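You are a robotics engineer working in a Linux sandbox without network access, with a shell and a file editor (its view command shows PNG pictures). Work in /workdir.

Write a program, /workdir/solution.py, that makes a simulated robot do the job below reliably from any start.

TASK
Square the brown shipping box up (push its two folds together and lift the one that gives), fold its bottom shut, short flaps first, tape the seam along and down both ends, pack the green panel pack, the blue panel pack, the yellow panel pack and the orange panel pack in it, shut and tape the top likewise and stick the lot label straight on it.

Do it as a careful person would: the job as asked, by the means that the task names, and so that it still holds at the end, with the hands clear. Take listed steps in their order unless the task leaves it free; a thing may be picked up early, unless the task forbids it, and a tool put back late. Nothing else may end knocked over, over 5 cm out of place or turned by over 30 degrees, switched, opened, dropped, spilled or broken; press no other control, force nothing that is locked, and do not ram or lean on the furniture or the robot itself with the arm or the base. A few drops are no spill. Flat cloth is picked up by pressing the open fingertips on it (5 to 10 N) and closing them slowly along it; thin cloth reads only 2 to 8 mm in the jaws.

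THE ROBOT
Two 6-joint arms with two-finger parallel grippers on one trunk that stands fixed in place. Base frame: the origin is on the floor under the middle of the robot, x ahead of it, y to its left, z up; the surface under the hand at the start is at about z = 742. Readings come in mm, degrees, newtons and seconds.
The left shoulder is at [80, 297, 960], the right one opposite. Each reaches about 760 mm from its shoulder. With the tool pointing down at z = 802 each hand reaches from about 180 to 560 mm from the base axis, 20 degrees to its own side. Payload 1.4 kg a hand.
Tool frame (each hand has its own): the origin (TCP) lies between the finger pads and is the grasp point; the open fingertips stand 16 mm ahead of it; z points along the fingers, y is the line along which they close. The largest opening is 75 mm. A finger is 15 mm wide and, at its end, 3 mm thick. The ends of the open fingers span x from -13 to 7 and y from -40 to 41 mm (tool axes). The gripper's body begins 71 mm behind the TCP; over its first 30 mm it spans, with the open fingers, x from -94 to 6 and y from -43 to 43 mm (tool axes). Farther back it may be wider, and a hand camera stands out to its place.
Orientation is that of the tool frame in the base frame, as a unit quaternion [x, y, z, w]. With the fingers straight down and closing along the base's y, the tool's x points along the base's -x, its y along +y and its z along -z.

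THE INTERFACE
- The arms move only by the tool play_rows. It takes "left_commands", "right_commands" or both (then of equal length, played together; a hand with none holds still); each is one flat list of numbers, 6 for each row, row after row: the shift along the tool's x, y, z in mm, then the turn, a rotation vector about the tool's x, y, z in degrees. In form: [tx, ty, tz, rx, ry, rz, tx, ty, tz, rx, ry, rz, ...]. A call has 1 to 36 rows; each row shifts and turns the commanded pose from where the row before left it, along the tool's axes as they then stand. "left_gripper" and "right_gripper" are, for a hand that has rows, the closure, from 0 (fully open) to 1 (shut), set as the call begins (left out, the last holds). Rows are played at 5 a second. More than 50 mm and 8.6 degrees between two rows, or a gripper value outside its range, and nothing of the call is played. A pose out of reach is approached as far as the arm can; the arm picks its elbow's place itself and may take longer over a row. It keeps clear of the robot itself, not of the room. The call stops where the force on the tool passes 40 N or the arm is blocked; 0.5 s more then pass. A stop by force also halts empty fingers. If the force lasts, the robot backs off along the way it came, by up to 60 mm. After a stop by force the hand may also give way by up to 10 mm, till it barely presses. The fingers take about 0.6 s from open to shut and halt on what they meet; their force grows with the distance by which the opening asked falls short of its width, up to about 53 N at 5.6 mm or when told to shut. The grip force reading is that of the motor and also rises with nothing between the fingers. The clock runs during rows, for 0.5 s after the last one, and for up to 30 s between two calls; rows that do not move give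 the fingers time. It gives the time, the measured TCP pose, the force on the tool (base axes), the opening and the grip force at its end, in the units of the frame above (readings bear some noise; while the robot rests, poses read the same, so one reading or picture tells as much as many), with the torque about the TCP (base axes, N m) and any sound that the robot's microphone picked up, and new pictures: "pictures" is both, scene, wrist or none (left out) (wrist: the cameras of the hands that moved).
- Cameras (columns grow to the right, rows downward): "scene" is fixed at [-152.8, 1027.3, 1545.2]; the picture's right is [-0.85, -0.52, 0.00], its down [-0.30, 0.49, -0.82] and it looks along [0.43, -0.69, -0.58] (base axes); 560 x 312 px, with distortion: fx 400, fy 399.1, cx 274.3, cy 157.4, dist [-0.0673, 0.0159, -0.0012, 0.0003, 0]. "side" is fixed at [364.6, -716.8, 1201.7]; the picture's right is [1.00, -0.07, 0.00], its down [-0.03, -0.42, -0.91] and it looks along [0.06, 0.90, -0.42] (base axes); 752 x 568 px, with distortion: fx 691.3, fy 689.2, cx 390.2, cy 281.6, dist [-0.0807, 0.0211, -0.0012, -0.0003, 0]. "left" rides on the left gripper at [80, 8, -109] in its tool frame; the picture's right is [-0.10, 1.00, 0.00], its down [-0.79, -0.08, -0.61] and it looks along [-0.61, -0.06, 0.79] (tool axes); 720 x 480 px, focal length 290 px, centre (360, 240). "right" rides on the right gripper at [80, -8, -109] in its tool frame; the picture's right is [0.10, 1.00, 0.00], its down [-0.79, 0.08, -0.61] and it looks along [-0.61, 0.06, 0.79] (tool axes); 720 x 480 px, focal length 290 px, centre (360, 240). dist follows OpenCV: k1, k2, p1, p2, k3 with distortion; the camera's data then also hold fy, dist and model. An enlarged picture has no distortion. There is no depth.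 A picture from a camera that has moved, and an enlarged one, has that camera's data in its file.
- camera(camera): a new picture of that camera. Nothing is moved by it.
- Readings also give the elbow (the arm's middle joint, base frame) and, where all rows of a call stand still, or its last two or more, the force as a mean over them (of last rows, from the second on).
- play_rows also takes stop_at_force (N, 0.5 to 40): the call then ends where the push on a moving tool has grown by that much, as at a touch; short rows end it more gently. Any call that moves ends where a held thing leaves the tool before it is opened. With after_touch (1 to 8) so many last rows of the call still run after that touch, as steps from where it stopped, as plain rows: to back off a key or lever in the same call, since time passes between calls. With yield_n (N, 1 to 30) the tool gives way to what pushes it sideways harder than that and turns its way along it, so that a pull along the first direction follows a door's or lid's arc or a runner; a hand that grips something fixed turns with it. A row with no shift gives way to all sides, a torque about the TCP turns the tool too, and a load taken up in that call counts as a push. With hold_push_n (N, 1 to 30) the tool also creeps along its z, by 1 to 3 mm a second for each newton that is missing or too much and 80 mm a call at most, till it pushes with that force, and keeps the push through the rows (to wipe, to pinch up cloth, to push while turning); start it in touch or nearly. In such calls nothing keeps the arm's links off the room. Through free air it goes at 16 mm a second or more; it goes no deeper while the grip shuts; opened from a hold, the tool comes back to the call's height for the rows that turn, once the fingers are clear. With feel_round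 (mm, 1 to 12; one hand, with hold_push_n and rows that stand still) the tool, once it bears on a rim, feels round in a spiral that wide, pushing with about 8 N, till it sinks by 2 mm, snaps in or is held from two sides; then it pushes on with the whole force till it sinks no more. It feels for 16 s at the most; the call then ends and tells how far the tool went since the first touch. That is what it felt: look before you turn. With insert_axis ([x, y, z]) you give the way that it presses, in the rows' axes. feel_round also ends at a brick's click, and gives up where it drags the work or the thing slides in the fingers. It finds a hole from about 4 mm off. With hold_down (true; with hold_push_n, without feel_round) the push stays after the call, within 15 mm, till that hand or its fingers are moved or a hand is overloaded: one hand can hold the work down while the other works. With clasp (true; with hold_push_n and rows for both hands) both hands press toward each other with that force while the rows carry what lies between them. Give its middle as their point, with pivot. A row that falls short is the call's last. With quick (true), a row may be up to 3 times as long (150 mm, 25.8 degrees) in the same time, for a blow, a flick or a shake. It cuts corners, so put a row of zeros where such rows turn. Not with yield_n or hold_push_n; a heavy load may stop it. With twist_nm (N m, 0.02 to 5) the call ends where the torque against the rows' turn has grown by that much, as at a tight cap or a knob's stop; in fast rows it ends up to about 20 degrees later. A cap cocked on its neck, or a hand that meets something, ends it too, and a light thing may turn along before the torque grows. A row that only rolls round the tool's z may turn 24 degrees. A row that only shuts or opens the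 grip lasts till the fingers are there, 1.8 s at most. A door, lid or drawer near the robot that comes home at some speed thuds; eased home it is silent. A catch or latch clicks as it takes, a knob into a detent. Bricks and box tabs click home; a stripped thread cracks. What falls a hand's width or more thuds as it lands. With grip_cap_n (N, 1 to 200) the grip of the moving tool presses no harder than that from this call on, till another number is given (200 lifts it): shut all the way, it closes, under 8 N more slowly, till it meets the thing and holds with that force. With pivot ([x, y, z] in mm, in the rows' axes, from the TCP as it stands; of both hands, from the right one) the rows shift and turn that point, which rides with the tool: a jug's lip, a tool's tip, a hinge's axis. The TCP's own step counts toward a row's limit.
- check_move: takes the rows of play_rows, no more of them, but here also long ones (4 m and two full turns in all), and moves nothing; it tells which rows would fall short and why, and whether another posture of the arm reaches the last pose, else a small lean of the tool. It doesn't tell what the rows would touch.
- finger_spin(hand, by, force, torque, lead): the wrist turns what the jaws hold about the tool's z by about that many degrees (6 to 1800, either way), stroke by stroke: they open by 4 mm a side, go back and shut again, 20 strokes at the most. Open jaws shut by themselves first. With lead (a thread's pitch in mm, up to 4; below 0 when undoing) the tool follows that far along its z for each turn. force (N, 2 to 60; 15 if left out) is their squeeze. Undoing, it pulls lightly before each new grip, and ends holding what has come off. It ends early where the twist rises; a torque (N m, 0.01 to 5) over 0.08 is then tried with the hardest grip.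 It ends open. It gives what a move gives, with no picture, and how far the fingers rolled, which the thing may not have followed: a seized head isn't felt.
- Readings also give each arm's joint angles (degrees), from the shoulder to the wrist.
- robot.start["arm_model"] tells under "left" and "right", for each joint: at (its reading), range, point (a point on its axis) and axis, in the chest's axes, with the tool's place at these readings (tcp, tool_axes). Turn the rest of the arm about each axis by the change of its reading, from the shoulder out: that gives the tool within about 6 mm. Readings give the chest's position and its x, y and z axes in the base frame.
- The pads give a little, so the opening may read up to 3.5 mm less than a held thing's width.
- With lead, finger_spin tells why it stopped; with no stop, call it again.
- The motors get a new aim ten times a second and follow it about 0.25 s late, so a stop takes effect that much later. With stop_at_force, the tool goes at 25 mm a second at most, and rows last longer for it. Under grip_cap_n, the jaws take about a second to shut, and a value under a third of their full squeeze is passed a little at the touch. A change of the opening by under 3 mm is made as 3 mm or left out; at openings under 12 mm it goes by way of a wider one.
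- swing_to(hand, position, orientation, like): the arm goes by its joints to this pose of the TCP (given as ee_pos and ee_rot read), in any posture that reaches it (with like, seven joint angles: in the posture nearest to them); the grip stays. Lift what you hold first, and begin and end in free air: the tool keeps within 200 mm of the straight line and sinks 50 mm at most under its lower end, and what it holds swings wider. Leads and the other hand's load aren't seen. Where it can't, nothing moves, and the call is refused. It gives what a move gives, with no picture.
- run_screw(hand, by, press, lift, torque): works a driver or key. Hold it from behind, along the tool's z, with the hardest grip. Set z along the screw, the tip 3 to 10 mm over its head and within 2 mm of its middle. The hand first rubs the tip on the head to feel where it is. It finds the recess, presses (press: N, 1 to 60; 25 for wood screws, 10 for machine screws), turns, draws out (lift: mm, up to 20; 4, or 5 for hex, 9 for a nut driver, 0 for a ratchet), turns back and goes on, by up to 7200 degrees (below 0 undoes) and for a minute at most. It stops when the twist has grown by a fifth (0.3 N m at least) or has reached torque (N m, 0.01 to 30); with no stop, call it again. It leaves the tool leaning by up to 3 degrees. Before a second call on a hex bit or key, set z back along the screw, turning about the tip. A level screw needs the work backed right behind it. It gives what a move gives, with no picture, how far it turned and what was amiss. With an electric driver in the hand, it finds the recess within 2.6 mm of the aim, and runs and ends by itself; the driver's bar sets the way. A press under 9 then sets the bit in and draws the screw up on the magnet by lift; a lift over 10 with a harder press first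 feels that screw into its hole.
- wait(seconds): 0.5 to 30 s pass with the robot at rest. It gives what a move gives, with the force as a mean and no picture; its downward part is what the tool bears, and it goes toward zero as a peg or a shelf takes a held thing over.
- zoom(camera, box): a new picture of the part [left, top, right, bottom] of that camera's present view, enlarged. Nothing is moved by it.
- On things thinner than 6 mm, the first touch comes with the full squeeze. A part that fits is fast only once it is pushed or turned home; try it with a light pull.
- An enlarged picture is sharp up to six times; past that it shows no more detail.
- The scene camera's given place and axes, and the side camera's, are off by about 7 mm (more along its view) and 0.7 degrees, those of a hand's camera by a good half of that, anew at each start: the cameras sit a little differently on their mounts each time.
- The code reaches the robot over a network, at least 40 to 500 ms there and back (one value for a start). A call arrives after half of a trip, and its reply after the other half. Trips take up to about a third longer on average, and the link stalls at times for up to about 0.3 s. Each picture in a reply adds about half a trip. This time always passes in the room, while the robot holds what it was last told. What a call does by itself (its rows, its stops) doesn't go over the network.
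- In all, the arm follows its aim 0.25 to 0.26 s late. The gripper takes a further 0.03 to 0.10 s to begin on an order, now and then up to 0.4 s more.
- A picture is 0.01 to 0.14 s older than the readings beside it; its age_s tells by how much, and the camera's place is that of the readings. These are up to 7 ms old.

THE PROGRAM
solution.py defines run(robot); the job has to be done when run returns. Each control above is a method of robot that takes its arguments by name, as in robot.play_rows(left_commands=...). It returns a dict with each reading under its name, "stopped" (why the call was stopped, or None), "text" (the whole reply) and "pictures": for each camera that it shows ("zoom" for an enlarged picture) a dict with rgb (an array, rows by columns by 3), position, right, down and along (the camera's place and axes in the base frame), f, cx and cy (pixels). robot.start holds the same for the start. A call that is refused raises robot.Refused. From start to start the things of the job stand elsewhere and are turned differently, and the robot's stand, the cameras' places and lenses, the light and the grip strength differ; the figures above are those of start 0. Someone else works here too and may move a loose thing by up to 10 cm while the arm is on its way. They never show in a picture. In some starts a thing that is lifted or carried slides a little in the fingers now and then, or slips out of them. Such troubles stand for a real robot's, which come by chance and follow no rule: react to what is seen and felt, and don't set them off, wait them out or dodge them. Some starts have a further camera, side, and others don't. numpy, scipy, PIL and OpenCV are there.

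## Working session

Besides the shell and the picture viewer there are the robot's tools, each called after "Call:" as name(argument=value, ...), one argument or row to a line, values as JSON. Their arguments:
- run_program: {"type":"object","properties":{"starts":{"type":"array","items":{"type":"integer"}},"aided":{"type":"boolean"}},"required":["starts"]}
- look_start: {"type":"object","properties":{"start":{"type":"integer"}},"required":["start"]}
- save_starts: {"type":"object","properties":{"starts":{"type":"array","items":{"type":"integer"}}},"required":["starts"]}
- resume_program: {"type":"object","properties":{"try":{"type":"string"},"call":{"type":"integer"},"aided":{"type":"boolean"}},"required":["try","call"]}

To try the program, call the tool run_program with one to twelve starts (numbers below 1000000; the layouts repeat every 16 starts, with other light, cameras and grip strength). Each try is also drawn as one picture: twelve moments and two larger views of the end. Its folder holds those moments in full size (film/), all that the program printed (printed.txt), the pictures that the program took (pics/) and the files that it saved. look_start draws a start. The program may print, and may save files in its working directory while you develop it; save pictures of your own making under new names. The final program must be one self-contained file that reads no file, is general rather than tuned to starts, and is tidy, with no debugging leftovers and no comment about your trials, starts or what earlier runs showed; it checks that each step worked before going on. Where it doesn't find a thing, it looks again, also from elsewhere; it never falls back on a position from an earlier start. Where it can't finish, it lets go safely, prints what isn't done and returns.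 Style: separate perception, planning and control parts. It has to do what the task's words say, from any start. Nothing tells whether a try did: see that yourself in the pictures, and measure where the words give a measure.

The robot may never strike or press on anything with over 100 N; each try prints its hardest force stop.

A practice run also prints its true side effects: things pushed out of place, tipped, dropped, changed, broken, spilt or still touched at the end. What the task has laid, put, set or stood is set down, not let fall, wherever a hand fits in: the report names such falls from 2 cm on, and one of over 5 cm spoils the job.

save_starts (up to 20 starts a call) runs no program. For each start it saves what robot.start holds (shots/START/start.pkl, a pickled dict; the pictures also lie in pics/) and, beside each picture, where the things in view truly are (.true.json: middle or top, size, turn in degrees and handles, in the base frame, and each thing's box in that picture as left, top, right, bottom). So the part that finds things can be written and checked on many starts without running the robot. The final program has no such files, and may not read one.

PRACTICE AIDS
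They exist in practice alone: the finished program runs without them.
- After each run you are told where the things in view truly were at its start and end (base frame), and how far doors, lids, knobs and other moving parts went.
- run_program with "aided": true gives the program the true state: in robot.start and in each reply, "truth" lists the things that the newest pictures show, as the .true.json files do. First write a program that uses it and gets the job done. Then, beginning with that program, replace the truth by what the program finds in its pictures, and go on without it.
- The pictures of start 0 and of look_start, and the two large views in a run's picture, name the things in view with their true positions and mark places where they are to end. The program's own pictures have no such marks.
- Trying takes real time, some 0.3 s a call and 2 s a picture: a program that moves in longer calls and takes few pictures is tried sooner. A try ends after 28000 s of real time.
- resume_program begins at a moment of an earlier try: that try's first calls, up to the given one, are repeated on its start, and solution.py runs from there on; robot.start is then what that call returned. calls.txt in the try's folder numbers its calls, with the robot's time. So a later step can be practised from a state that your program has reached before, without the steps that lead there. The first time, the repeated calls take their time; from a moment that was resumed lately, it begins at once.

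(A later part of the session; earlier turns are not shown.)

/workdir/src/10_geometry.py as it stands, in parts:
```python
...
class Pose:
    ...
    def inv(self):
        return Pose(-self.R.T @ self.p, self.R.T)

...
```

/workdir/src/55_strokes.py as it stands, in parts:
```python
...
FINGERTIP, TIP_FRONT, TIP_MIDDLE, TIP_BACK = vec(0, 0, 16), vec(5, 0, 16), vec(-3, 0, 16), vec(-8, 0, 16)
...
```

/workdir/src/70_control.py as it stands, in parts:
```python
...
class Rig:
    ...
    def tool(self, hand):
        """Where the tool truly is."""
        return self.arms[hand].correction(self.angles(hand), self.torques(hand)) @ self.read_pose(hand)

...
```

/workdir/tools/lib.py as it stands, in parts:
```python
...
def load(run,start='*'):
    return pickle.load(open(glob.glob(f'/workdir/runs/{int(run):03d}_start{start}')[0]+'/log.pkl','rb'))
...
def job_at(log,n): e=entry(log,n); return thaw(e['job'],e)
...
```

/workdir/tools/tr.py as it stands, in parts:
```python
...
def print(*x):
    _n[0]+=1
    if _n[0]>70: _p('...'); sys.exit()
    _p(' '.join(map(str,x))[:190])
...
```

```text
truly, parts that move: brown shipping box back wall turns from 90 (shut) to 0 (open) degrees: 178 at the start, 45 to 178 on the way, 92.6 at the end; brown shipping box left wall turns from 90 (shut) to 0 (open) degrees: 2 at the start, 2 to 135 on the way, 87.4 at the end; brown shipping box back top flap turns from 90 (shut) to 0 (open) degrees: 0 at the start, -1.3 to 90.4 on the way, 90.3 at the end; brown shipping box back bottom flap turns from 90 (shut) to 0 (open) degrees: 0 at the start, -1.5 to 90.4 on the way, 90 at the end; brown shipping box right wall turns from 90 (shut) to 0 (open) degrees: 2 at the start, 2 to 135 on the way, 87.4 at the end; brown shipping box left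 top flap turns from 90 (shut) to 0 (open) degrees: 0 at the start, -0.3 to 98.4 on the way, 90 at the end; brown shipping box front top flap turns from 90 (shut) to 0 (open) degrees: 0 at the start, 0 to 90.3 on the way, 90.3 at the end; brown shipping box front bottom flap turns from 90 (shut) to 0 (open) degrees: 0 at the start, -1.5 to 90.5 on the way, 90 at the end
[593] reached step 16 t 1196.7

start 159: the program ran to its end; ended at 1388 s after 602 calls; force stops 0; side effects: none; picture: runs/087_start159/film.png
truly, at the start (base frame, mm): brown shipping box middle [482.0, 4.0, 744.0], turned -103.0 degrees; green panel pack middle [311.0, 184.0, 761.0], turned -165.0 degrees; brown shipping box inside top [438.0, 14.0, 820.0], turned -103.0 degrees; blue panel pack middle [280.0, 266.0, 760.0], turned 12.0 degrees; yellow panel pack middle [301.0, -319.0, 760.0], turned -15.0 degrees; orange panel pack middle [608.0, -293.0, 760.0], turned 13.0 degrees; lot label middle [381.0, 371.0, 815.0], turned -75.0 degrees; brown shipping box left bottom flap middle [407.0, 57.0, 750.0], turned to 0.0 degrees (shut 90.0, open 0.0); brown shipping box front bottom flap middle [395.0, 24.0, 744.0], turned to 0.0 degrees (shut 90.0, open 0.0); brown shipping box back bottom flap middle [361.0, -122.0, 753.0], turned to 0.0 degrees (shut 90.0, open 0.0); brown shipping box right bottom flap middle [357.0, -157.0, 746.0], turned to -0.0 degrees (shut 90.0, open 0.0); brown shipping box back wall middle [447.0, -142.0, 753.0], turned to 178.0 degrees (shut 90.0, open 0.0); brown shipping box left wall middle [490.0, 38.0, 750.0], turned to 2.0 degrees (shut 90.0, open 0.0); brown shipping box right wall middle [439.0, -177.0, 746.0], turned to 2.0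 degrees (shut 90.0, open 0.0); label feeder middle [417.0, 381.0, 777.0], turned -75.0 degrees; brown shipping box back top flap middle [534.0, -163.0, 753.0], turned to 0.0 degrees (shut 90.0, open 0.0)
truly, at the end (base frame, mm): brown shipping box middle [454.0, 17.0, 794.0], turned -50.0 degrees; green panel pack middle [418.0, -9.0, 768.0], turned 130.0 degrees; brown shipping box inside top [396.0, -33.0, 750.0], turned -50.0 degrees; blue panel pack middle [373.0, -50.0, 768.0], turned -50.0 degrees; yellow panel pack middle [413.0, 0.0, 808.0], turned 131.0 degrees; orange panel pack middle [364.0, -44.0, 808.0], turned -49.0 degrees; lot label middle [427.0, -13.0, 847.0], turned -140.0 degrees; label feeder middle [417.0, 381.0, 777.0], turned -75.0 degrees; red tape gun middle [431.0, -436.0, 769.0], turned -1.0 degrees; brown shipping box back wall middle [342.0, -88.0, 794.0], turned to 92.6 degrees (shut 90.0, open 0.0); brown shipping box back top flap middle [371.0, -63.0, 845.0], turned to 90.2 degrees (shut 90.0, open 0.0); brown shipping box right top flap middle [445.0, -93.0, 839.0], turned to 93.5 degrees (shut 90.0, open 0.0); brown shipping box left wall middle [325.0, 49.0, 794.0], turned to 87.4 degrees (shut 90.0, open 0.0); brown shipping box left top flap middle [351.0, 21.0, 841.0], turned to 90.0 degrees (shut 90.0, open 0.0); brown shipping box right wall middle [471.0, -121.0, 794.0], turned to 87.4 degrees (shut 90.0, open 0.0); brown shipping box back bottom flap middle [371.0, -63.0, 744.0], turned to 90.0 degrees (shut 90.0, open 0.0)
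truly, parts that move: brown shipping box left bottom flap turns from 90 (shut) to 0 (open) degrees: 0 at the start, 0 to 170.6 on the way, 89.7 at the end; brown shipping box front bottom flap turns from 90 (shut) to 0 (open) degrees: 0 at the start, 0 to 90.4 on the way, 90 at the end; brown shipping box back bottom flap turns from 90 (shut) to 0 (open) degrees: 0 at the start, 0 to 90.4 on the way, 90 at the end; brown shipping box right bottom flap turns from 90 (shut) to 0 (open) degrees: -0 at the start, -0 to 170.5 on the way, 90.2 at the end; brown shipping box back wall turns from 90 (shut) to 0 (open) degrees: 178 at the start, 45 to 178 on the way, 92.6 at the end; brown shipping box left wall turns from 90 (shut) to 0 (open) degrees: 2 at the start, 2 to 135 on the way, 87.4 at the end; brown shipping box right wall turns from 90 (shut) to 0 (open) degrees: 2 at the start, 2 to 135 on the way, 87.4 at the end; brown shipping box back top flap turns from 90 (shut) to 0 (open) degrees: 0 at the start, -1.2 to 90.4 on the way, 90.2 at the end
[602] reached step 16 t 1387.3

start 160: the program ran to its end; ended at 1264 s after 591 calls; force stops 0; side effects: none; picture: runs/087_start160/film.png
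truly, at the start (base frame, mm): brown shipping box middle [430.0, 105.0, 744.0], turned -94.0 degrees; green panel pack middle [298.0, 418.0, 760.0], turned -43.0 degrees; brown shipping box inside top [385.0, 108.0, 820.0], turned -94.0 degrees; blue panel pack middle [335.0, 299.0, 760.0], turned 27.0 degrees; yellow panel pack middle [322.0, -218.0, 761.0], turned -16.0 degrees; orange panel pack middle [494.0, -202.0, 760.0], turned 10.0 degrees; lot label middle [397.0, 425.0, 815.0], turned -84.0 degrees; brown shipping box back bottom flap middle [330.0, -38.0, 753.0], turned to 0.0 degrees (shut 90.0, open 0.0); brown shipping box back wall middle [418.0, -45.0, 753.0], turned to 178.0 degrees (shut 90.0, open 0.0); brown shipping box front bottom flap middle [341.0, 112.0, 744.0], turned to 0.0 degrees (shut 90.0, open 0.0); brown shipping box left bottom flap middle [348.0, 147.0, 750.0], turned to 0.0 degrees (shut 90.0, open 0.0); brown shipping box back top flap middle [507.0, -52.0, 753.0], turned to 0.0 degrees (shut 90.0, open 0.0); brown shipping box left wall middle [433.0, 140.0, 750.0], turned to 2.0 degrees (shut 90.0, open 0.0); label feeder middle [434.0, 429.0, 777.0], turned -84.0 degrees; brown shipping box front top flap middle [518.0, 98.0, 744.0], turned to 0.0 degrees (shut 90.0, open 0.0); brown shipping box left top flap middle [517.0, 133.0, 750.0], turned to 0.0 degrees (shut 90.0, open 0.0)
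truly, at the end (base frame, mm): brown shipping box middle [437.0, 66.0, 794.0], turned -49.0 degrees; green panel pack middle [405.0, 41.0, 769.0], turned 129.0 degrees; brown shipping box inside top [379.0, 16.0, 750.0], turned -49.0 degrees; blue panel pack middle [359.0, 0.0, 769.0], turned -50.0 degrees; yellow panel pack middle [395.0, 45.0, 809.0], turned 131.0 degrees; orange panel pack middle [346.0, 7.0, 809.0], turned 130.0 degrees; lot label middle [414.0, 39.0, 847.0], turned -139.0 degrees; label feeder middle [435.0, 429.0, 777.0], turned -84.0 degrees; red tape gun middle [452.0, -336.0, 769.0], turned 6.0 degrees; brown shipping box left wall middle [308.0, 99.0, 794.0], turned to 87.4 degrees (shut 90.0, open 0.0); brown shipping box left top flap middle [334.0, 71.0, 841.0], turned to 90.0 degrees (shut 90.0, open 0.0); brown shipping box back wall middle [325.0, -39.0, 794.0], turned to 92.6 degrees (shut 90.0, open 0.0); brown shipping box front top flap middle [408.0, 42.0, 845.0], turned to 90.3 degrees (shut 90.0, open 0.0); brown shipping box back top flap middle [354.0, -14.0, 845.0], turned to 90.3 degrees (shut 90.0, open 0.0); brown shipping box left bottom flap middle [334.0, 71.0, 747.0], turned to 89.7 degrees (shut 90.0, open 0.0); brown shipping box right top flap middle [428.0, -43.0, 839.0], turned to 92.8 degrees (shut 90.0, open 0.0)
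truly, parts that move: brown shipping box back bottom flap turns from 90 (shut) to 0 (open) degrees: 0 at the start, 0 to 90.4 on the way, 90 at the end; brown shipping box back wall turns from 90 (shut) to 0 (open) degrees: 178 at the start, 45 to 178 on the way, 92.6 at the end; brown shipping box front bottom flap turns from 90 (shut) to 0 (open) degrees: 0 at the start, 0 to 90.4 on the way, 90 at the end; brown shipping box left bottom flap turns from 90 (shut) to 0 (open) degrees: 0 at the start, 0 to 170.5 on the way, 89.7 at the end; brown shipping box back top flap turns from 90 (shut) to 0 (open) degrees: 0 at the start, -1.1 to 90.4 on the way, 90.3 at the end; brown shipping box left wall turns from 90 (shut) to 0 (open) degrees: 2 at the start, 2 to 135 on the way, 87.4 at the end; brown shipping box front top flap turns from 90 (shut) to 0 (open) degrees: 0 at the start, -0.4 to 90.3 on the way, 90.3 at the end; brown shipping box left top flap turns from 90 (shut) to 0 (open) degrees: 0 at the start, -1 to 98.4 on the way, 90 at the end
[591] reached step 16 t 1263.7

start 162: the program ran to its end; ended at 1273 s after 587 calls; force stops 2, the hardest at 41 N; side effects: none; picture: runs/087_start162/film.png
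truly, at the start (base frame, mm): brown shipping box middle [399.0, 56.0, 744.0], turned -103.0 degrees; green panel pack middle [497.0, 432.0, 760.0], turned 100.0 degrees; brown shipping box inside top [356.0, 66.0, 820.0], turned -103.0 degrees; blue panel pack middle [545.0, 254.0, 761.0], turned -108.0 degrees; yellow panel pack middle [317.0, -274.0, 760.0], turned -14.0 degrees; orange panel pack middle [474.0, -274.0, 760.0], turned -161.0 degrees; lot label middle [390.0, 314.0, 815.0], turned -93.0 degrees; brown shipping box back wall middle [365.0, -90.0, 753.0], turned to 178.0 degrees (shut 90.0, open 0.0); brown shipping box back bottom flap middle [279.0, -70.0, 753.0], turned to 0.0 degrees (shut 90.0, open 0.0); brown shipping box right bottom flap middle [275.0, -106.0, 746.0], turned to -0.0 degrees (shut 90.0, open 0.0); brown shipping box right wall middle [357.0, -125.0, 746.0], turned to 2.0 degrees (shut 90.0, open 0.0); brown shipping box back top flap middle [452.0, -111.0, 753.0], turned to 0.0 degrees (shut 90.0, open 0.0); brown shipping box right top flap middle [440.0, -144.0, 746.0], turned to -0.0 degrees (shut 90.0, open 0.0); brown shipping box front bottom flap middle [312.0, 76.0, 744.0], turned to 0.0 degrees (shut 90.0, open 0.0); brown shipping box left bottom flap middle [324.0, 109.0, 750.0], turned to 0.0 degrees (shut 90.0, open 0.0); brown shipping box left wall middle [407.0, 90.0, 750.0], turned to 2.0 degrees (shut 90.0, open 0.0)
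truly, at the end (base frame, mm): brown shipping box middle [330.0, -20.0, 744.0], turned -93.0 degrees; green panel pack middle [500.0, 411.0, 784.0], turned 90.0 degrees; brown shipping box inside top [286.0, -18.0, 820.0], turned -93.0 degrees; blue panel pack middle [545.0, 254.0, 761.0], turned -108.0 degrees; yellow panel pack middle [317.0, -274.0, 760.0], turned -14.0 degrees; orange panel pack middle [517.0, -339.0, 760.0], turned 175.0 degrees; lot label middle [390.0, 314.0, 815.0], turned -93.0 degrees; brown shipping box right wall middle [324.0, -135.0, 821.0], turned to 87.4 degrees (shut 90.0, open 0.0); brown shipping box right bottom flap middle [281.0, -95.0, 822.0], turned to 92.0 degrees (shut 90.0, open 0.0); brown shipping box back wall middle [330.0, -27.0, 897.0], turned to 92.6 degrees (shut 90.0, open 0.0); brown shipping box back bottom flap middle [280.0, -24.0, 859.0], turned to 90.3 degrees (shut 90.0, open 0.0); brown shipping box left wall middle [336.0, 88.0, 821.0], turned to 87.4 degrees (shut 90.0, open 0.0); brown shipping box right top flap middle [409.0, -139.0, 820.0], turned to 1.0 degrees (shut 90.0, open 0.0); brown shipping box left bottom flap middle [288.0, 52.0, 819.0], turned to 91.8 degrees (shut 90.0, open 0.0); brown shipping box back top flap middle [419.0, -32.0, 897.0], turned to 1.1 degrees (shut 90.0, open 0.0); brown shipping box left top flap middle [421.0, 84.0, 821.0], turned to 0.0 degrees (shut 90.0, open 0.0)
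truly, parts that move: brown shipping box back wall turns from 90 (shut) to 0 (open) degrees: 178 at the start, 45 to 178 on the way, 92.6 at the end; brown shipping box back bottom flap turns from 90 (shut) to 0 (open) degrees: 0 at the start, -0.5 to 90.4 on the way, 90.3 at the end; brown shipping box right bottom flap turns from 90 (shut) to 0 (open) degrees: -0 at the start, -0 to 169.9 on the way, 92 at the end; brown shipping box right wall turns from 90 (shut) to 0 (open) degrees: 2 at the start, 2 to 135 on the way, 87.4 at the end; brown shipping box back top flap turns from 90 (shut) to 0 (open) degrees: 0 at the start, -0.9 to 3.4 on the way, 1.1 at the end; brown shipping box right top flap turns from 90 (shut) to 0 (open) degrees: -0 at the start, -0 to 1 on the way, 1 at the end; brown shipping box front bottom flap turns from 90 (shut) to 0 (open) degrees: 0 at the start, -0.3 to 90.4 on the way, 90.2 at the end; brown shipping box left bottom flap turns from 90 (shut) to 0 (open) degrees: 0 at the start, 0 to 170.1 on the way, 91.8 at the end
[311] Trying again: the box has not turned over.
[371] Trying again: the green panel pack does not go down.
[409] Trying again: a move was stopped in row 3 (left hand): the force on the tool passed its limit at 41 N (the readings are from after
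[448] Trying again: a move was stopped in row 2 (left hand): the force on the tool passed its limit at 41 N (the readings are from after
[488] Trying again: the green panel pack does not go down.
[527] Trying again: the green panel pack does not go down.
[587] EXC step 6 Setback('the green panel pack is not to be seen')
[587] ['run:2643', 'persist:1912', 'recover:1933', 'set_down:2076', 'find:1982']

start 163: the program ran to its end; ended at 1389 s after 657 calls; force stops 0; side effects: none; picture: runs/087_start163/film.png
truly, at the start (base frame, mm): brown shipping box middle [343.0, -61.0, 744.0], turned -76.0 degrees; green panel pack middle [283.0, 133.0, 760.0], turned -1.0 degrees; brown shipping box inside top [299.0, -72.0, 820.0], turned -76.0 degrees; blue panel pack middle [208.0, 236.0, 760.0], turned -90.0 degrees; yellow panel pack middle [233.0, -403.0, 761.0], turned -106.0 degrees; orange panel pack middle [482.0, -419.0, 760.0], turned -102.0 degrees; lot label middle [395.0, 248.0, 815.0], turned -85.0 degrees; brown shipping box left wall middle [334.0, -27.0, 750.0], turned to 2.0 degrees (shut 90.0, open 0.0); brown shipping box left bottom flap middle [252.0, -48.0, 750.0], turned to 0.0 degrees (shut 90.0, open 0.0); brown shipping box front bottom flap middle [256.0, -83.0, 744.0], turned to 0.0 degrees (shut 90.0, open 0.0); brown shipping box back bottom flap middle [293.0, -228.0, 753.0], turned to 0.0 degrees (shut 90.0, open 0.0); brown shipping box left top flap middle [416.0, -7.0, 750.0], turned to 0.0 degrees (shut 90.0, open 0.0); brown shipping box back wall middle [379.0, -207.0, 753.0], turned to 178.0 degrees (shut 90.0, open 0.0); brown shipping box front top flap middle [429.0, -40.0, 744.0], turned to 0.0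 degrees (shut 90.0, open 0.0); brown shipping box back top flap middle [465.0, -185.0, 753.0], turned to 0.0 degrees (shut 90.0, open 0.0); label feeder middle [433.0, 251.0, 777.0], turned -85.0 degrees
truly, at the end (base frame, mm): brown shipping box middle [453.0, 3.0, 794.0], turned -49.0 degrees; green panel pack middle [419.0, -23.0, 767.0], turned -48.0 degrees; brown shipping box inside top [396.0, -48.0, 750.0], turned -49.0 degrees; blue panel pack middle [376.0, -66.0, 769.0], turned 132.0 degrees; yellow panel pack middle [408.0, -16.0, 808.0], turned -48.0 degrees; orange panel pack middle [362.0, -57.0, 809.0], turned 130.0 degrees; lot label middle [428.0, -23.0, 847.0], turned -139.0 degrees; label feeder middle [434.0, 251.0, 777.0], turned -85.0 degrees; red tape gun middle [307.0, -573.0, 769.0], turned 1.0 degrees; brown shipping box back top flap middle [371.0, -78.0, 845.0], turned to 90.3 degrees (shut 90.0, open 0.0); brown shipping box back wall middle [343.0, -103.0, 794.0], turned to 92.6 degrees (shut 90.0, open 0.0); brown shipping box right top flap middle [446.0, -106.0, 839.0], turned to 92.7 degrees (shut 90.0, open 0.0); brown shipping box left wall middle [324.0, 34.0, 794.0], turned to 87.4 degrees (shut 90.0, open 0.0); brown shipping box left top flap middle [350.0, 6.0, 841.0], turned to 90.0 degrees (shut 90.0, open 0.0); brown shipping box back bottom flap middle [371.0, -78.0, 744.0], turned to 90.0 degrees (shut 90.0, open 0.0); brown shipping box front top flap middle [425.0, -22.0, 845.0], turned to 90.3 degrees (shut 90.0, open 0.0)
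truly, parts that move: brown shipping box left wall turns from 90 (shut) to 0 (open) degrees: 2 at the start, 2 to 135 on the way, 87.4 at the end; brown shipping box left bottom flap turns from 90 (shut) to 0 (open) degrees: 0 at the start, 0 to 170.1 on the way, 89.7 at the end; brown shipping box front bottom flap turns from 90 (shut) to 0 (open) degrees: 0 at the start, -1.2 to 90.5 on the way, 90 at the end; brown shipping box back bottom flap turns from 90 (shut) to 0 (open) degrees: 0 at the start, -1.4 to 90.5 on the way, 90 at the end; brown shipping box left top flap turns from 90 (shut) to 0 (open) degrees: 0 at the start, 0 to 98.4 on the way, 90 at the end; brown shipping box back wall turns from 90 (shut) to 0 (open) degrees: 178 at the start, 45 to 178 on the way, 92.6 at the end; brown shipping box front top flap turns from 90 (shut) to 0 (open) degrees: 0 at the start, -1.3 to 90.3 on the way, 90.3 at the end; brown shipping box back top flap turns from 90 (shut) to 0 (open) degrees: 0 at the start, -0.5 to 90.4 on the way, 90.3 at the end
[372] Trying again: a move was stopped in row 6 (left hand): the held thing left the tool.
[657] reached step 16 t 1388.7
```

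```bash
cd /workdir; python3 tools/tr.py 87 148 245 300 -h -t box,gun | cut -c1-220 | head -64
```

```text
245 532s see_box>watch_box>look L  l[336,49,1050] F[1,0,1] w74.6 mid(390,-40,868)y-46 t90 w87 B93/93/51/48 T-0/-0/1/-0 gun(391,-517,911)y-122 t0
246 532s tape>see_box>watch_box    
       see box [386.3 -37.8 918.7] -44.9 [-2.3 79.5 80.2 50.9 46.4] share 0.99 doubt 1.24 | need hold the box for taping 19.5
247 540s lay_tape>go>travel R  r[534,-186,1070] F[2,0,-4] w21.8 mid(390,-40,868)y-46 t90 w87 B93/93/51/48 T-0/-0/1/-0 gun(542,-192,1102)y132 t90
248 541s check_gun>check_load>look R  r[534,-186,1070] F[2,-1,-4] w21.8 mid(390,-40,868)y-46 t90 w87 B93/93/51/48 T-0/-0/1/-0 gun(541,-192,1102)y132 t90
249 541s lay_tape>check_gun>check_load    
       load True [43.3 -0.4 -3.3]
250 543s lay_tape>go>travel L  l[337,3,1020] F[1,-1,1] w74.6 mid(390,-40,868)y-46 t90 w87 B93/93/51/48 T-0/-0/1/-0 gun(542,-192,1102)y132 t90
251 548s tape>lay_tape L  l[332,9,942] F[-1,2,16] w73.9 mid(390,-40,868)y-46 t90 w87 B93/93/90/88 T-0/-0/1/-0 gun(541,-192,1102)y132 t90
252 549s tape>lay_tape>grip L  l[328,4,941] F[-2,0,11] w30.5 mid(396,-35,868)y-46 t90 w87 B93/93/90/50 T-0/-0/-2/-0 gun(541,-192,1102)y132 t90
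254 550s lay_tape>check_gun>check_load    
       load True [43.  -0.3 -3.3]
255 554s tape>lay_tape>roll_on R  r[515,-168,1070] F[4,-4,-4] w21.8 mid(396,-35,868)y-46 t90 w87 B93/93/90/50 T-0/-0/-2/-0 gun(524,-177,1103)y130 t91
       ov right -2.98
256 557s tape>lay_tape>roll_on R  r[517,-172,1099] F[0,0,-4] w21.8 mid(396,-35,868)y-46 t90 w87 B93/93/90/50 T-0/-0/-2/-0 gun(524,-179,1131)y130 t91
257 562s tape>lay_tape>roll_on R  r[498,-154,1129] F[2,-1,2] w21.8 mid(396,-35,868)y-46 t90 w87 B93/93/90/45 T-0/-0/-2/-0 gun(505,-160,1162)y124 t91
       ov right 1.09
258 564s tape>lay_tape>roll_on R  r[470,-129,1136] F[4,-5,1] w21.8 mid(396,-35,868)y-46 t90 w87 B93/93/90/45 T-0/-0/-2/-0 gun(472,-131,1168)y-32 t92
259 567s tape>lay_tape L  l[334,3,968] F[-4,2,-2] w29.8 mid(374,-10,868)y-48 t90 w88 B93/93/60/45 T-0/-0/-2/-0 gun(465,-118,1163)y-24 t91
260 570s lay_tape>go>travel L  l[386,52,991] F[-2,1,12] w6.7 mid(430,26,868)y-78 t90 w92 B93/93/28/45 T-0/-0/-10/-0 gun(463,-119,1128)y-135 t84
       PRINT Trying again: something holds the left arm back.
261 573s recover LR  l[387,77,1000] F[-2,0,4] w2.9 r[448,-125,1132] F[-1,0,-6] w21.8 mid(452,34,868)y-91 t90 w89 B93/93/5/45 T-0/-0/-4/-0 gun(453,-121,1161)y-134 t84
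262 579s set_down>go>travel R  r[372,-559,882] F[3,-1,-4] w21.8 mid(452,34,868)y-91 t90 w89 B93/93/4/45 T-0/-0/-4/-0 gun(395,-515,878)y-122 t1
264 580s recover>set_down>check_load    
       load True [42.4 -0.2 -3.1]
265 584s recover>set_down R  r[375,-562,783] F[0,0,-4] w21.8 mid(452,34,868)y-91 t90 w89 B93/93/4/45 T-0/-0/-4/-0 gun(398,-517,780)y-122 t1
266 586s recover>set_down R  r[375,-562,774] F[-2,1,-2] w21.8 mid(452,34,868)y-91 t90 w89 B93/93/4/45 T-0/-0/-4/-0 gun(399,-517,772)y-122 t1
267 586s set_down>release>shift R  r[375,-560,773] F[0,1,-1] w21.8 mid(452,34,868)y-91 t90 w89 B93/93/4/45 T-0/-0/-4/-0 gun(398,-516,771)y-122 t1
268 588s set_down>release>grip R  r[375,-561,772] F[0,1,0] w59.8 mid(452,34,868)y-91 t90 w89 B93/93/4/45 T-0/-0/-4/-0 gun(398,-516,769)y-122 t0
271 591s recover>set_down    
       see tape gun [ 398.  -514.7  769.1] -121.8 [] share 0.98 doubt 1.14
272 592s go>travel>resync    mid(446,44,874)y-89 t93 w87 B93/93/4/45 T-0/-0/-1/-0 gun(398,-516,769)y-122 t0
273 595s face>go>travel L  l[332,52,1024] F[0,0,-2] w74.9 mid(426,46,868)y-88 t90 w87 B92/92/18/45 T-0/-0/-1/-0 gun(398,-516,769)y-122 t0
274 598s face>go>travel R  r[338,-119,1016] F[1,1,0] w74.9 mid(426,46,868)y-88 t90 w87 B92/92/18/45 T-0/0/-1/-0 gun(398,-516,769)y-122 t0
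276 599s box_on_spot>see_box>watch_box    
       see box [423.   47.5 917.1] -88.4 [ 2.6 65.9 65.  29.  43.7] share 0.85 doubt 0.67 | need slide the box back 9.26
278 609s perform>go>travel L  l[415,197,835] F[2,1,0] w0.0 mid(426,46,868)y-88 t90 w87 B92/92/18/45 T0/0/-1/-0 gun(398,-516,769)y-122 t0
282 615s move_box>perform>confirm_box    
       conf [427.2  47.9 919.2] -88.0 [ 5.  65.9 69.9 19.7 49.5] share 0.97 doubt 0.88 | PRINT Trying again: something has been moved.
288 630s box_on_spot>see_box>watch_box    
       see box [423.8  40.4 918.2] -88.2 [-1.1 76.7 73.2 65.  43.7] share 0.69 doubt 0.98 | need slide the box back 9.31
294 647s move_box>perform>confirm_box    
       conf [425.7  43.1 919.5] -88.2 [-0.7 76.7 73.2 90.1 46.6] share 0.95 doubt 0.74
295 654s slide_box_back>move_box>perform LR  l[406,107,841] F[-3,-2,2] w0.0 r[372,-186,838] F[-1,1,0] w0.0 mid(397,-38,868)y-96 t90 w87 B92/92/18/45 T0/0/-0/1 gun(398,-516,769)y-122 t0
```

```bash
cd /workdir && sed -n 76,229p src/55_strokes.py
```

```text
    return [at(0, 0, 40), at(0), at(0, force)] + [at(part, force, 0, drag) for part in (0, .5, 1)] + [at(1, force), at(1), at(1, 0, 40)]


def fold_stop(flat, force=0, away=0, height=1.5, slant=30, down=0):
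    """The left fingertip behind the left fold."""
    return tip_step(flat, (-LONG_WALL / 2 - 3 - away, 0, height), lean(EX, slant, -EY), TIP_MIDDLE, (force, 0, -down))


def fold_lift(flat, angle, push=(0, 0, 0), radius=SHORT_WALL + 3):
    """The right fingertip at the right fold, whose end wall is raised by this angle."""
    point = (LONG_WALL / 2 + radius * cosd(angle), 0, BOARD + radius * sind(angle))
    return tip_step(flat, point, lean(-EX, 20 + min(angle, 90) / 4.5, -EY), TIP_MIDDLE, push)


def fold_pinch(flat, angle, force, away=0):
    """Both fingertips pushing the folds toward each other."""
    return {'left': fold_stop(flat, force, away, down=1), 'right': fold_lift(flat, angle, -EX * force, SHORT_WALL + 3 + away)}


def fold_hook(flat, angle, push=(0, 0, 0), away=0):
    """The right fingers astride the right fold: one fingertip on the upper wall, the other finger round the fold."""
    slant = 25 + min(angle, 90) / 9
    depth = HOOK_OPENING * sind(slant)
    x = LONG_WALL / 2 + SHORT_WALL * cosd(angle) + 2 - (depth - 4) * np.tan(np.radians(min(slant, 90 - angle)))
    point = vec(x - HOOK_OPENING / 2 * cosd(slant) + away, 0, 2 * BOARD + SHORT_WALL * sind(angle) - depth / 2)
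    return tip_step(flat, point, lean(-EX, slant, -EY), TIP_MIDDLE, push)


def fold_raising(flat, angle, right=fold_hook, extra=0):
    """Both hands squeezing the sleeve along its diagonal, so that it opens to this angle without tipping."""
    part, push = np.clip((angle - 30) / 40, 0, 1), turn(EY, -angle) @ (-6.5, 0, 3)
    return {'left': fold_stop(flat, extra - 1 - push[0], 3 * part, 1.5 + 6 * part, 30 + 15 * part), 'right': right(flat, angle, push)}


def together(stations):
    return {hand: [station[hand] for station in stations] for hand in HANDS}


def squaring_strokes(flat, shift, start=15):
    """Both hands' ways that raise the parted right fold, shift the sleeve and bend it past square."""
    shifted, halfway = flat @ Pose(EX * shift), max(start, 80)
    slant = np.interp(start, (30, 70), (30, 45))
    return {
        'ready': {'left': [fold_stop(flat, 0, 12, z, slant) for z in (30, 2)],
                  'right': [fold_hook(flat, start, away=10).moved(EZ * z) for z in (30, 1)]},
        'hook': {'left': [fold_stop(flat, 2, 0, 2, slant, 1)], 'right': [fold_hook(flat, start, -2 * EX)]},
        'raise': together([fold_raising(flat, a) for a in np.linspace(min(start + 8, halfway), halfway, 11)]),
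        'shift': together([fold_raising(at, halfway, extra=2.5 * (shift > 0)) for at in (flat, shifted)]),
        'pass': {'left': [fold_raising(shifted, min(a, 95))['left'] for a in range(90, 106, 5)],
                 'right': [fold_raising(shifted, a)['right'] for a in range(90, 106, 5)] + [fold_hook(shifted, 108, (-.5, 0, -9))]},
        'leave': {'left': [fold_stop(shifted, 0, 25, 15, 45), fold_stop(shifted @ Pose(-EY * 30), 0, 130, 130, 45)]},
        'bend': {'right': [fold_hook(shifted, a, (0, 0, -8)) for a in range(111, 136, 4)] + [fold_hook(shifted, 137, (-1, 0, -12))]},
        'ease': {'right': [fold_hook(shifted, a, away=(135 - a) / 6).moved(EZ * (135 - a) / 6) for a in range(135, 89, -5)]
                          + [fold_hook(shifted, 90, away=15).moved(EZ * 40)]}}


def pitched(angle):
    """The direction across a box that lies this far from straight up, toward its far side."""
    return EY * sind(angle) + EZ * cosd(angle)


def end_clasp(frame, hand, pitch, force=0, away=0):
    """Both open fingertips on an end wall, the lower one a little ahead; the frame lies midway between the end walls."""
    inward = SIDE[hand] * EX
    R = axes(inward * cosd(14) + pitched(pitch) * sind(14) + pitched(pitch - 90) * sind(1.5), pitched(pitch))
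    return tip_step(frame, -inward * (HALF_LENGTH + away), R, TIP_BACK, inward * force)


def end_pin(frame, hand, pitch, spin, force=0, away=0):
    """The shut fingertips on an end wall, nearly square to it, so that they hold it by friction."""
    inward = SIDE[hand] * EX
    R = axes(inward * cosd(15) + pitched(pitch) * sind(15), pitched(spin))
    return touch(frame @ (-inward * HALF_LENGTH), frame.R @ inward, frame.R @ R, force, away)


def clasped(at, stations, force=CLASP_FORCE):
    """A hand's way in to an end wall, pressing on it through the stations, and out again."""
    first, last = stations[0], stations[-1]
    return ([at(*first, 0, 20), at(*first, 0, 4), at(*first, force / 3, 0)] + [at(*station, force, 0) for station in stations]
            + [at(*last, force / 3, 0), at(*last, 0, 4), at(*last, 0, 20)])


def rolling_path(tube, spot, hand, pitch):
    """One hand's part in tipping the lying sleeve away from the robot, onto its top flaps at the work spot."""
    def at(angle, lift, force, away):
        middle = at_height(tube.blend(spot, angle / 90), MAT_Z + (HALF_SLEEVE - 1) * sind(angle) + HALF_WIDTH * cosd(angle) + lift)
        return end_clasp(middle @ Pose(26 * pitched(angle - 38)), hand, pitch + angle, force, away)
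    return clasped(at, [(0, 0)] + [(angle, 15) for angle in range(0, 91, 15)] + [(90, 5), (90, 1)])


def flipping_path(box, spot, hand, first_pitch, last_pitch, spin):
    """One hand's part in turning the upturned box over about its long axis, onto the work spot."""
    def at(angle, z, force, away):
        pitch = first_pitch + (last_pitch - first_pitch) * angle / 180
        return end_pin(at_height(box.blend(spot, angle / 180), MAT_Z + z), hand, pitch, spin + .97 * angle, force, away)
    return clasped(at, [(0, 95), (0, 118)] + [(angle, 152) for angle in range(24, 145, 24)] + [(180, 110), (180, 92), (180, 85)], 11)


def shoving_path(box, spot, hand, pitch, spin):
    """One hand's part in sliding the standing box over the table."""
    def at(part, force, away):
        return end_pin(at_height(box.blend(spot, part), min(box.p[2] - 17, MAT_Z + 95)), hand, pitch, spin, force, away)
    return clasped(at, [(0,), (.5,), (1,)], 8)


def aligning_path(tube, goal, hand, pitch):
    """One hand's part in carrying the lying sleeve by its end walls, just clear of the table."""
    def at(part, lift, force, away):
        return end_clasp(at_height(tube.blend(goal, part), MAT_Z + 95 + lift), hand, pitch, force, away)
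    return clasped(at, [(0, 0), (0, 12), (.5, 12), (1, 12), (1, 0)])


def short_flap(box, hand, angle, radius=45, force=0, tilt=None, aside=0):
    """A fingertip on the short flap at its own end of the box, which is folded in by this angle."""
    inward = SIDE[hand] * EX
    normal = inward * cosd(angle) - EZ * sind(angle)
    tilt = np.interp(angle, (0, 90, 130, 165), (55, 35, 22, 10)) if tilt is None else tilt
    point = -inward * SHORT_HINGE + (0, aside, -4) + radius * (EZ * cosd(angle) + inward * sind(angle)) - 2 * normal
    return tip_step(box, point, lean(inward, tilt, -inward), TIP_FRONT, force * normal)


def long_flap(box, hand, angle, force=0, radius=None, aside=9):
    """The right fingertips on the near long flap or one left finger pad on the far one, which is folded in by this angle."""
    along, inward, opening = SIDE[hand] * EX, -SIDE[hand] * EY, FLAP_OPENING[hand]
    normal = inward * cosd(angle) - EZ * sind(angle)
    radius = radius or np.interp(angle, (40, 90), (67, 61) if opening else (54, 48))
    tilt = np.interp(radius, (67, 90), (42, 58)) if opening else 62
    point = -inward * LONG_HINGE - along * aside + radius * (EZ * cosd(angle) + inward * sind(angle)) - normal * 3
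    return tip_step(box, point, lean(along, tilt, -along), TIP_FRONT + EY * (opening / 2 or -3), force * normal)


def wall_push(box, hand, way, ends, R, force=0, away=0):
    """A fingertip beside a corner, on an end wall or a long wall, where it turns the box this way round."""
    side = SIDE[hand]
    point, normal = ((-HALF_LENGTH, -55 * way, 0), EX) if ends else ((-80, HALF_WIDTH * way, 0), -way * EY)
    return touch(box @ (side * vec(*point) - EZ * 25), box.R @ normal * side, R, force, away)


def seam_hold(box, height=0, force=0):
    """The left fingertips astride the seam, holding both long flaps down."""
    return tip_step(box, (-60, 0, 2 + height), lean(EX, 30, -EX), FINGERTIP, -EZ * force)


def roller_step(box, grip, x, z, swing, push=(0, 0, 0)):
    """The gun nose down over the seam with its roller's axis here, the nose swung ahead by this angle."""
    nose, back = -EZ * cosd(swing) - EX * sind(swing), EX * cosd(swing) - EZ * sind(swing)
    return tip_step(box, (x, 0, z), axes(np.cross(nose, back), nose) @ grip.R, grip.inv() @ GUN_ROLLER, push)


def taping_strokes(box, grip):
    """The gun's way up the right end wall, along the seam, down the left end wall, through the cut and off."""
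    at = partial(roller_step, box, grip)
    wall, right, left, down = HALF_LENGTH + 12, (-5.5, 0, 0), (5.2, 0, 0), (0, 0, -6.5)
    return {
```

```bash
cd /workdir && cat > tools/hold.py <<'E'
exec(open('/workdir/tools/lib.py').read())
for d in sorted(glob.glob('/workdir/runs/*_start*')):
    run,st=os.path.basename(d).split('_start')
    if int(run)<int(sys.argv[1]) or not os.path.exists(d+'/log.pkl'): continue
    L=load(run,st)
    for k,e in enumerate(L):
        if e['where'][-1:]==['grip'] and 'lay_tape' in e['where'] and 'travel' not in e['where'] and 'job' in e:
            o=[]
            for x in L[k-2:k+1]:
                j=job_at(L,x['n']); b=j.scene['box'].pose; T=x['truth']; t=b.inv()@j.rig.tool('left')@FINGERTIP
                mid=b.inv()@(np.add(T['box']['centre'],T['box back wall']['centre'])/2)
                w='bottom' if b.p[2]>900 else 'top'
                o.append('v%5.1f z%5.1f box%5.1f F%3.0f %2.0f/%2.0f'%(t[1],t[2],mid[1],x['left_force'][2],T['box front %s flap'%w]['now'],T['box back %s flap'%w]['now']))
            print(run,st,w[0],' | '.join(o))
E
python3 tools/hold.py 84
```

```text
084 132 b v -2.1 z 85.0 box  0.4 F -0 50/48 | v -1.0 z  5.6 box  0.4 F 16 90/88 | v -6.0 z  5.0 box  6.1 F 14 90/90
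084 132 t v -0.3 z 85.6 box  1.7 F  1 48/53 | v -3.9 z  5.1 box  1.7 F 16 89/90 | v -7.2 z  4.9 box  1.7 F 13 90/90
084 134 b v -1.2 z 79.9 box -2.1 F  1 50/48 | v  0.2 z  6.9 box -2.1 F 16 90/87 | v -6.9 z  5.9 box  5.7 F 13 90/90
084 134 t v  2.3 z 84.6 box -0.6 F  1 49/53 | v  3.2 z  7.1 box -0.6 F 20 88/90 | v -2.6 z  6.5 box  0.5 F 14 90/90
084 135 b v  2.2 z 80.6 box  1.2 F -0 51/48 | v  0.8 z  6.9 box  1.9 F 17 90/89 | v -5.9 z  6.1 box  9.7 F 14 90/90
084 137 b v  3.4 z 83.8 box -0.7 F  1 50/48 | v  1.0 z  4.8 box -1.0 F 17 90/89 | v -0.9 z  4.2 box  0.8 F 15 90/90
084 137 t v  0.9 z 83.3 box  0.4 F  1 50/53 | v  0.1 z  5.2 box  0.4 F 17 90/90 | v -0.8 z  5.5 box  0.8 F 14 90/90
084 138 b v  0.8 z 84.8 box  1.1 F -1 50/48 | v  0.0 z  4.5 box  0.4 F 15 90/89 | v -2.6 z  4.1 box  5.4 F 12 90/90
084 138 t v  0.6 z 84.8 box  3.4 F  1 49/53 | v -1.5 z  5.0 box  3.4 F 15 89/90 | v -4.4 z  4.7 box  3.4 F 12 90/90
084 139 b v -0.1 z 86.3 box  0.9 F  0 50/47 | v  1.3 z  6.9 box -1.6 F 14 90/90 | v  3.4 z  6.9 box -6.2 F 13 90/90
084 139 t v  1.0 z 88.3 box  1.0 F  2 49/53 | v  0.4 z  8.2 box  1.0 F 17 89/90 | v -3.3 z  8.1 box  1.0 F 14 90/90
084 141 b v  2.1 z 81.5 box  1.9 F  1 51/48 | v  1.7 z  6.4 box  1.2 F 15 90/89 | v -1.5 z  5.8 box  5.4 F 13 90/90
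084 142 b v -0.9 z 84.1 box  3.9 F  1 50/48 | v  0.2 z  6.2 box  1.0 F 16 90/89 | v -3.6 z  5.8 box  6.0 F 12 90/90
084 142 t v -0.3 z 85.3 box  5.3 F  0 50/53 | v -1.0 z  6.8 box  5.3 F 17 88/90 | v -5.4 z  6.2 box  5.6 F 15 90/90
084 144 b v  0.7 z 80.0 box -2.2 F  1 50/48 | v  1.4 z  7.5 box -2.2 F 18 90/90 | v  1.6 z  7.5 box -1.9 F 14 90/90
084 144 t v  0.5 z 84.7 box -1.7 F  0 50/53 | v -1.8 z  8.6 box -1.7 F 17 90/90 | v -2.4 z  8.6 box -1.0 F 16 90/90
084 145 b v -1.0 z 82.1 box -0.2 F  1 50/47 | v  0.7 z  4.7 box -0.9 F 17 90/90 | v -0.9 z  4.4 box  1.6 F 13 90/90
084 145 t v -0.6 z 83.7 box  0.3 F -0 49/53 | v -1.4 z  5.6 box  0.3 F 17 90/90 | v -1.6 z  5.6 box -0.3 F 13 90/90
084 146 b v  2.9 z 80.2 box  0.8 F -1 50/48 | v  4.0 z  6.0 box  1.1 F 16 90/88 | v  1.0 z  5.5 box  3.3 F 12 90/90
084 146 t v  4.0 z 85.0 box  0.8 F  0 49/53 | v  4.6 z  6.2 box  0.8 F 18 89/90 | v  1.3 z  6.2 box  1.2 F 15 90/90
084 147 b v  0.0 z 84.1 box  2.1 F  0 51/48 | v  0.6 z  5.3 box  2.1 F 16 90/88 | v -4.7 z  4.9 box  9.9 F 12 90/90
087 148 b v -1.6 z 82.5 box  0.7 F  1 51/48 | v -0.5 z  6.1 box  0.4 F 16 90/88 | v -7.2 z  5.6 box  8.8 F 11 90/50
087 148 b v  1.7 z 81.8 box -1.3 F  1 18/45 | v  4.1 z  3.2 box -5.2 F 15 14/90 | v 12.1 z  3.8 box -4.1 F 12 18/90
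087 148 b v  0.3 z 85.6 box -0.6 F -1 18/53 | v  4.0 z  2.9 box -2.0 F 16 12/90 | v 12.5 z  3.5 box -2.0 F 12 18/90
087 148 b v  0.8 z 83.7 box  1.8 F  0 18/53 | v  2.1 z  3.6 box -1.9 F 16 12/90 | v 10.4 z  3.8 box -2.6 F 12 18/90
087 149 b v -1.7 z 84.6 box -2.2 F  1 -0/ 1 | v -1.0 z  5.6 box -4.7 F 16 -0/ 1 | v -3.2 z  5.1 box -2.5 F 14 -0/-0
087 149 t v  3.5 z 84.0 box  0.8 F  0 90/90 | v -0.5 z  6.2 box  0.8 F 18 90/90 | v -1.8 z  6.2 box  0.1 F 14 90/90
087 151 b v -0.4 z 85.5 box  0.5 F  1 50/48 | v  0.7 z  6.3 box  1.2 F 14 90/89 | v -6.8 z  5.5 box 10.1 F 13 90/49
087 152 b v  0.3 z 87.1 box  0.3 F  0 50/47 | v  2.5 z  4.8 box  0.3 F 15 90/89 | v -0.0 z  4.4 box  2.0 F 12 90/90
087 153 b v  4.5 z 85.7 box -0.5 F -0 51/48 | v  1.9 z  7.6 box -0.5 F 15 90/90 | v -0.0 z  7.6 box  2.3 F 14 90/90
087 153 t v  1.4 z 85.5 box  0.6 F  1 50/53 | v -0.4 z  8.0 box  0.6 F 19 90/90 | v -0.5 z  8.2 box  0.6 F 17 90/90
087 155 b v -1.2 z 82.5 box  0.8 F -1 51/48 | v -1.0 z  7.2 box -2.4 F 14 90/90 | v -0.7 z  7.2 box -2.8 F 12 90/90
087 155 t v  0.8 z 87.5 box  1.4 F -1 49/53 | v -0.8 z  8.9 box  1.4 F 16 89/90 | v -4.3 z  8.5 box  1.4 F 14 90/90
087 156 b v  2.0 z 82.5 box -0.7 F  0 51/49 | v  2.4 z  6.5 box -0.7 F 17 90/89 | v -0.4 z  6.2 box  3.9 F 14 90/90
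087 156 t v -0.9 z 84.8 box -0.2 F  1 50/53 | v  1.0 z  7.2 box -0.2 F 18 90/90 | v  0.2 z  7.1 box -0.1 F 17 90/90
087 157 b v -2.4 z 86.2 box  0.3 F  1 51/48 | v  0.9 z  5.7 box -1.5 F 17 90/90 | v -0.9 z  5.1 box -0.1 F 13 90/90
087 157 t v  0.4 z 87.0 box  1.8 F -2 49/53 | v -1.6 z  6.2 box  1.8 F 19 90/90 | v -2.4 z  6.4 box  1.8 F 16 90/90
087 159 b v -0.2 z 83.5 box  1.6 F  2 52/50 | v  0.6 z  6.0 box  0.9 F 17 90/89 | v -2.8 z  5.5 box  5.5 F 14 90/90
087 159 t v  1.2 z 85.6 box  2.1 F -0 49/53 | v  0.5 z  7.0 box  2.1 F 17 89/90 | v -3.8 z  6.7 box  2.5 F 13 90/90
087 160 b v  2.4 z 84.2 box -3.0 F  1 51/49 | v  3.3 z  7.1 box -3.4 F 17 90/90 | v  2.8 z  7.0 box -2.0 F 14 90/90
087 160 t v  4.0 z 86.2 box -1.7 F  1 50/53 | v  2.8 z  8.1 box -1.7 F 19 90/90 | v  2.5 z  8.1 box -2.0 F 16 90/90
087 162 b v -1.1 z 80.5 box  0.8 F  1 51/48 | v  0.5 z  7.1 box  0.1 F 18 90/89 | v -4.1 z  6.4 box  7.5 F 13 90/90
087 163 b v -0.2 z 87.5 box  1.6 F -1 50/47 | v  0.1 z  6.1 box  1.3 F 17 90/88 | v -4.4 z  5.5 box 10.8 F 12 90/90
087 163 t v  1.5 z 85.4 box  2.6 F  0 50/53 | v  1.2 z  6.6 box  2.6 F 18 88/90 | v -2.2 z  6.1 box  3.3 F 15 90/90
```

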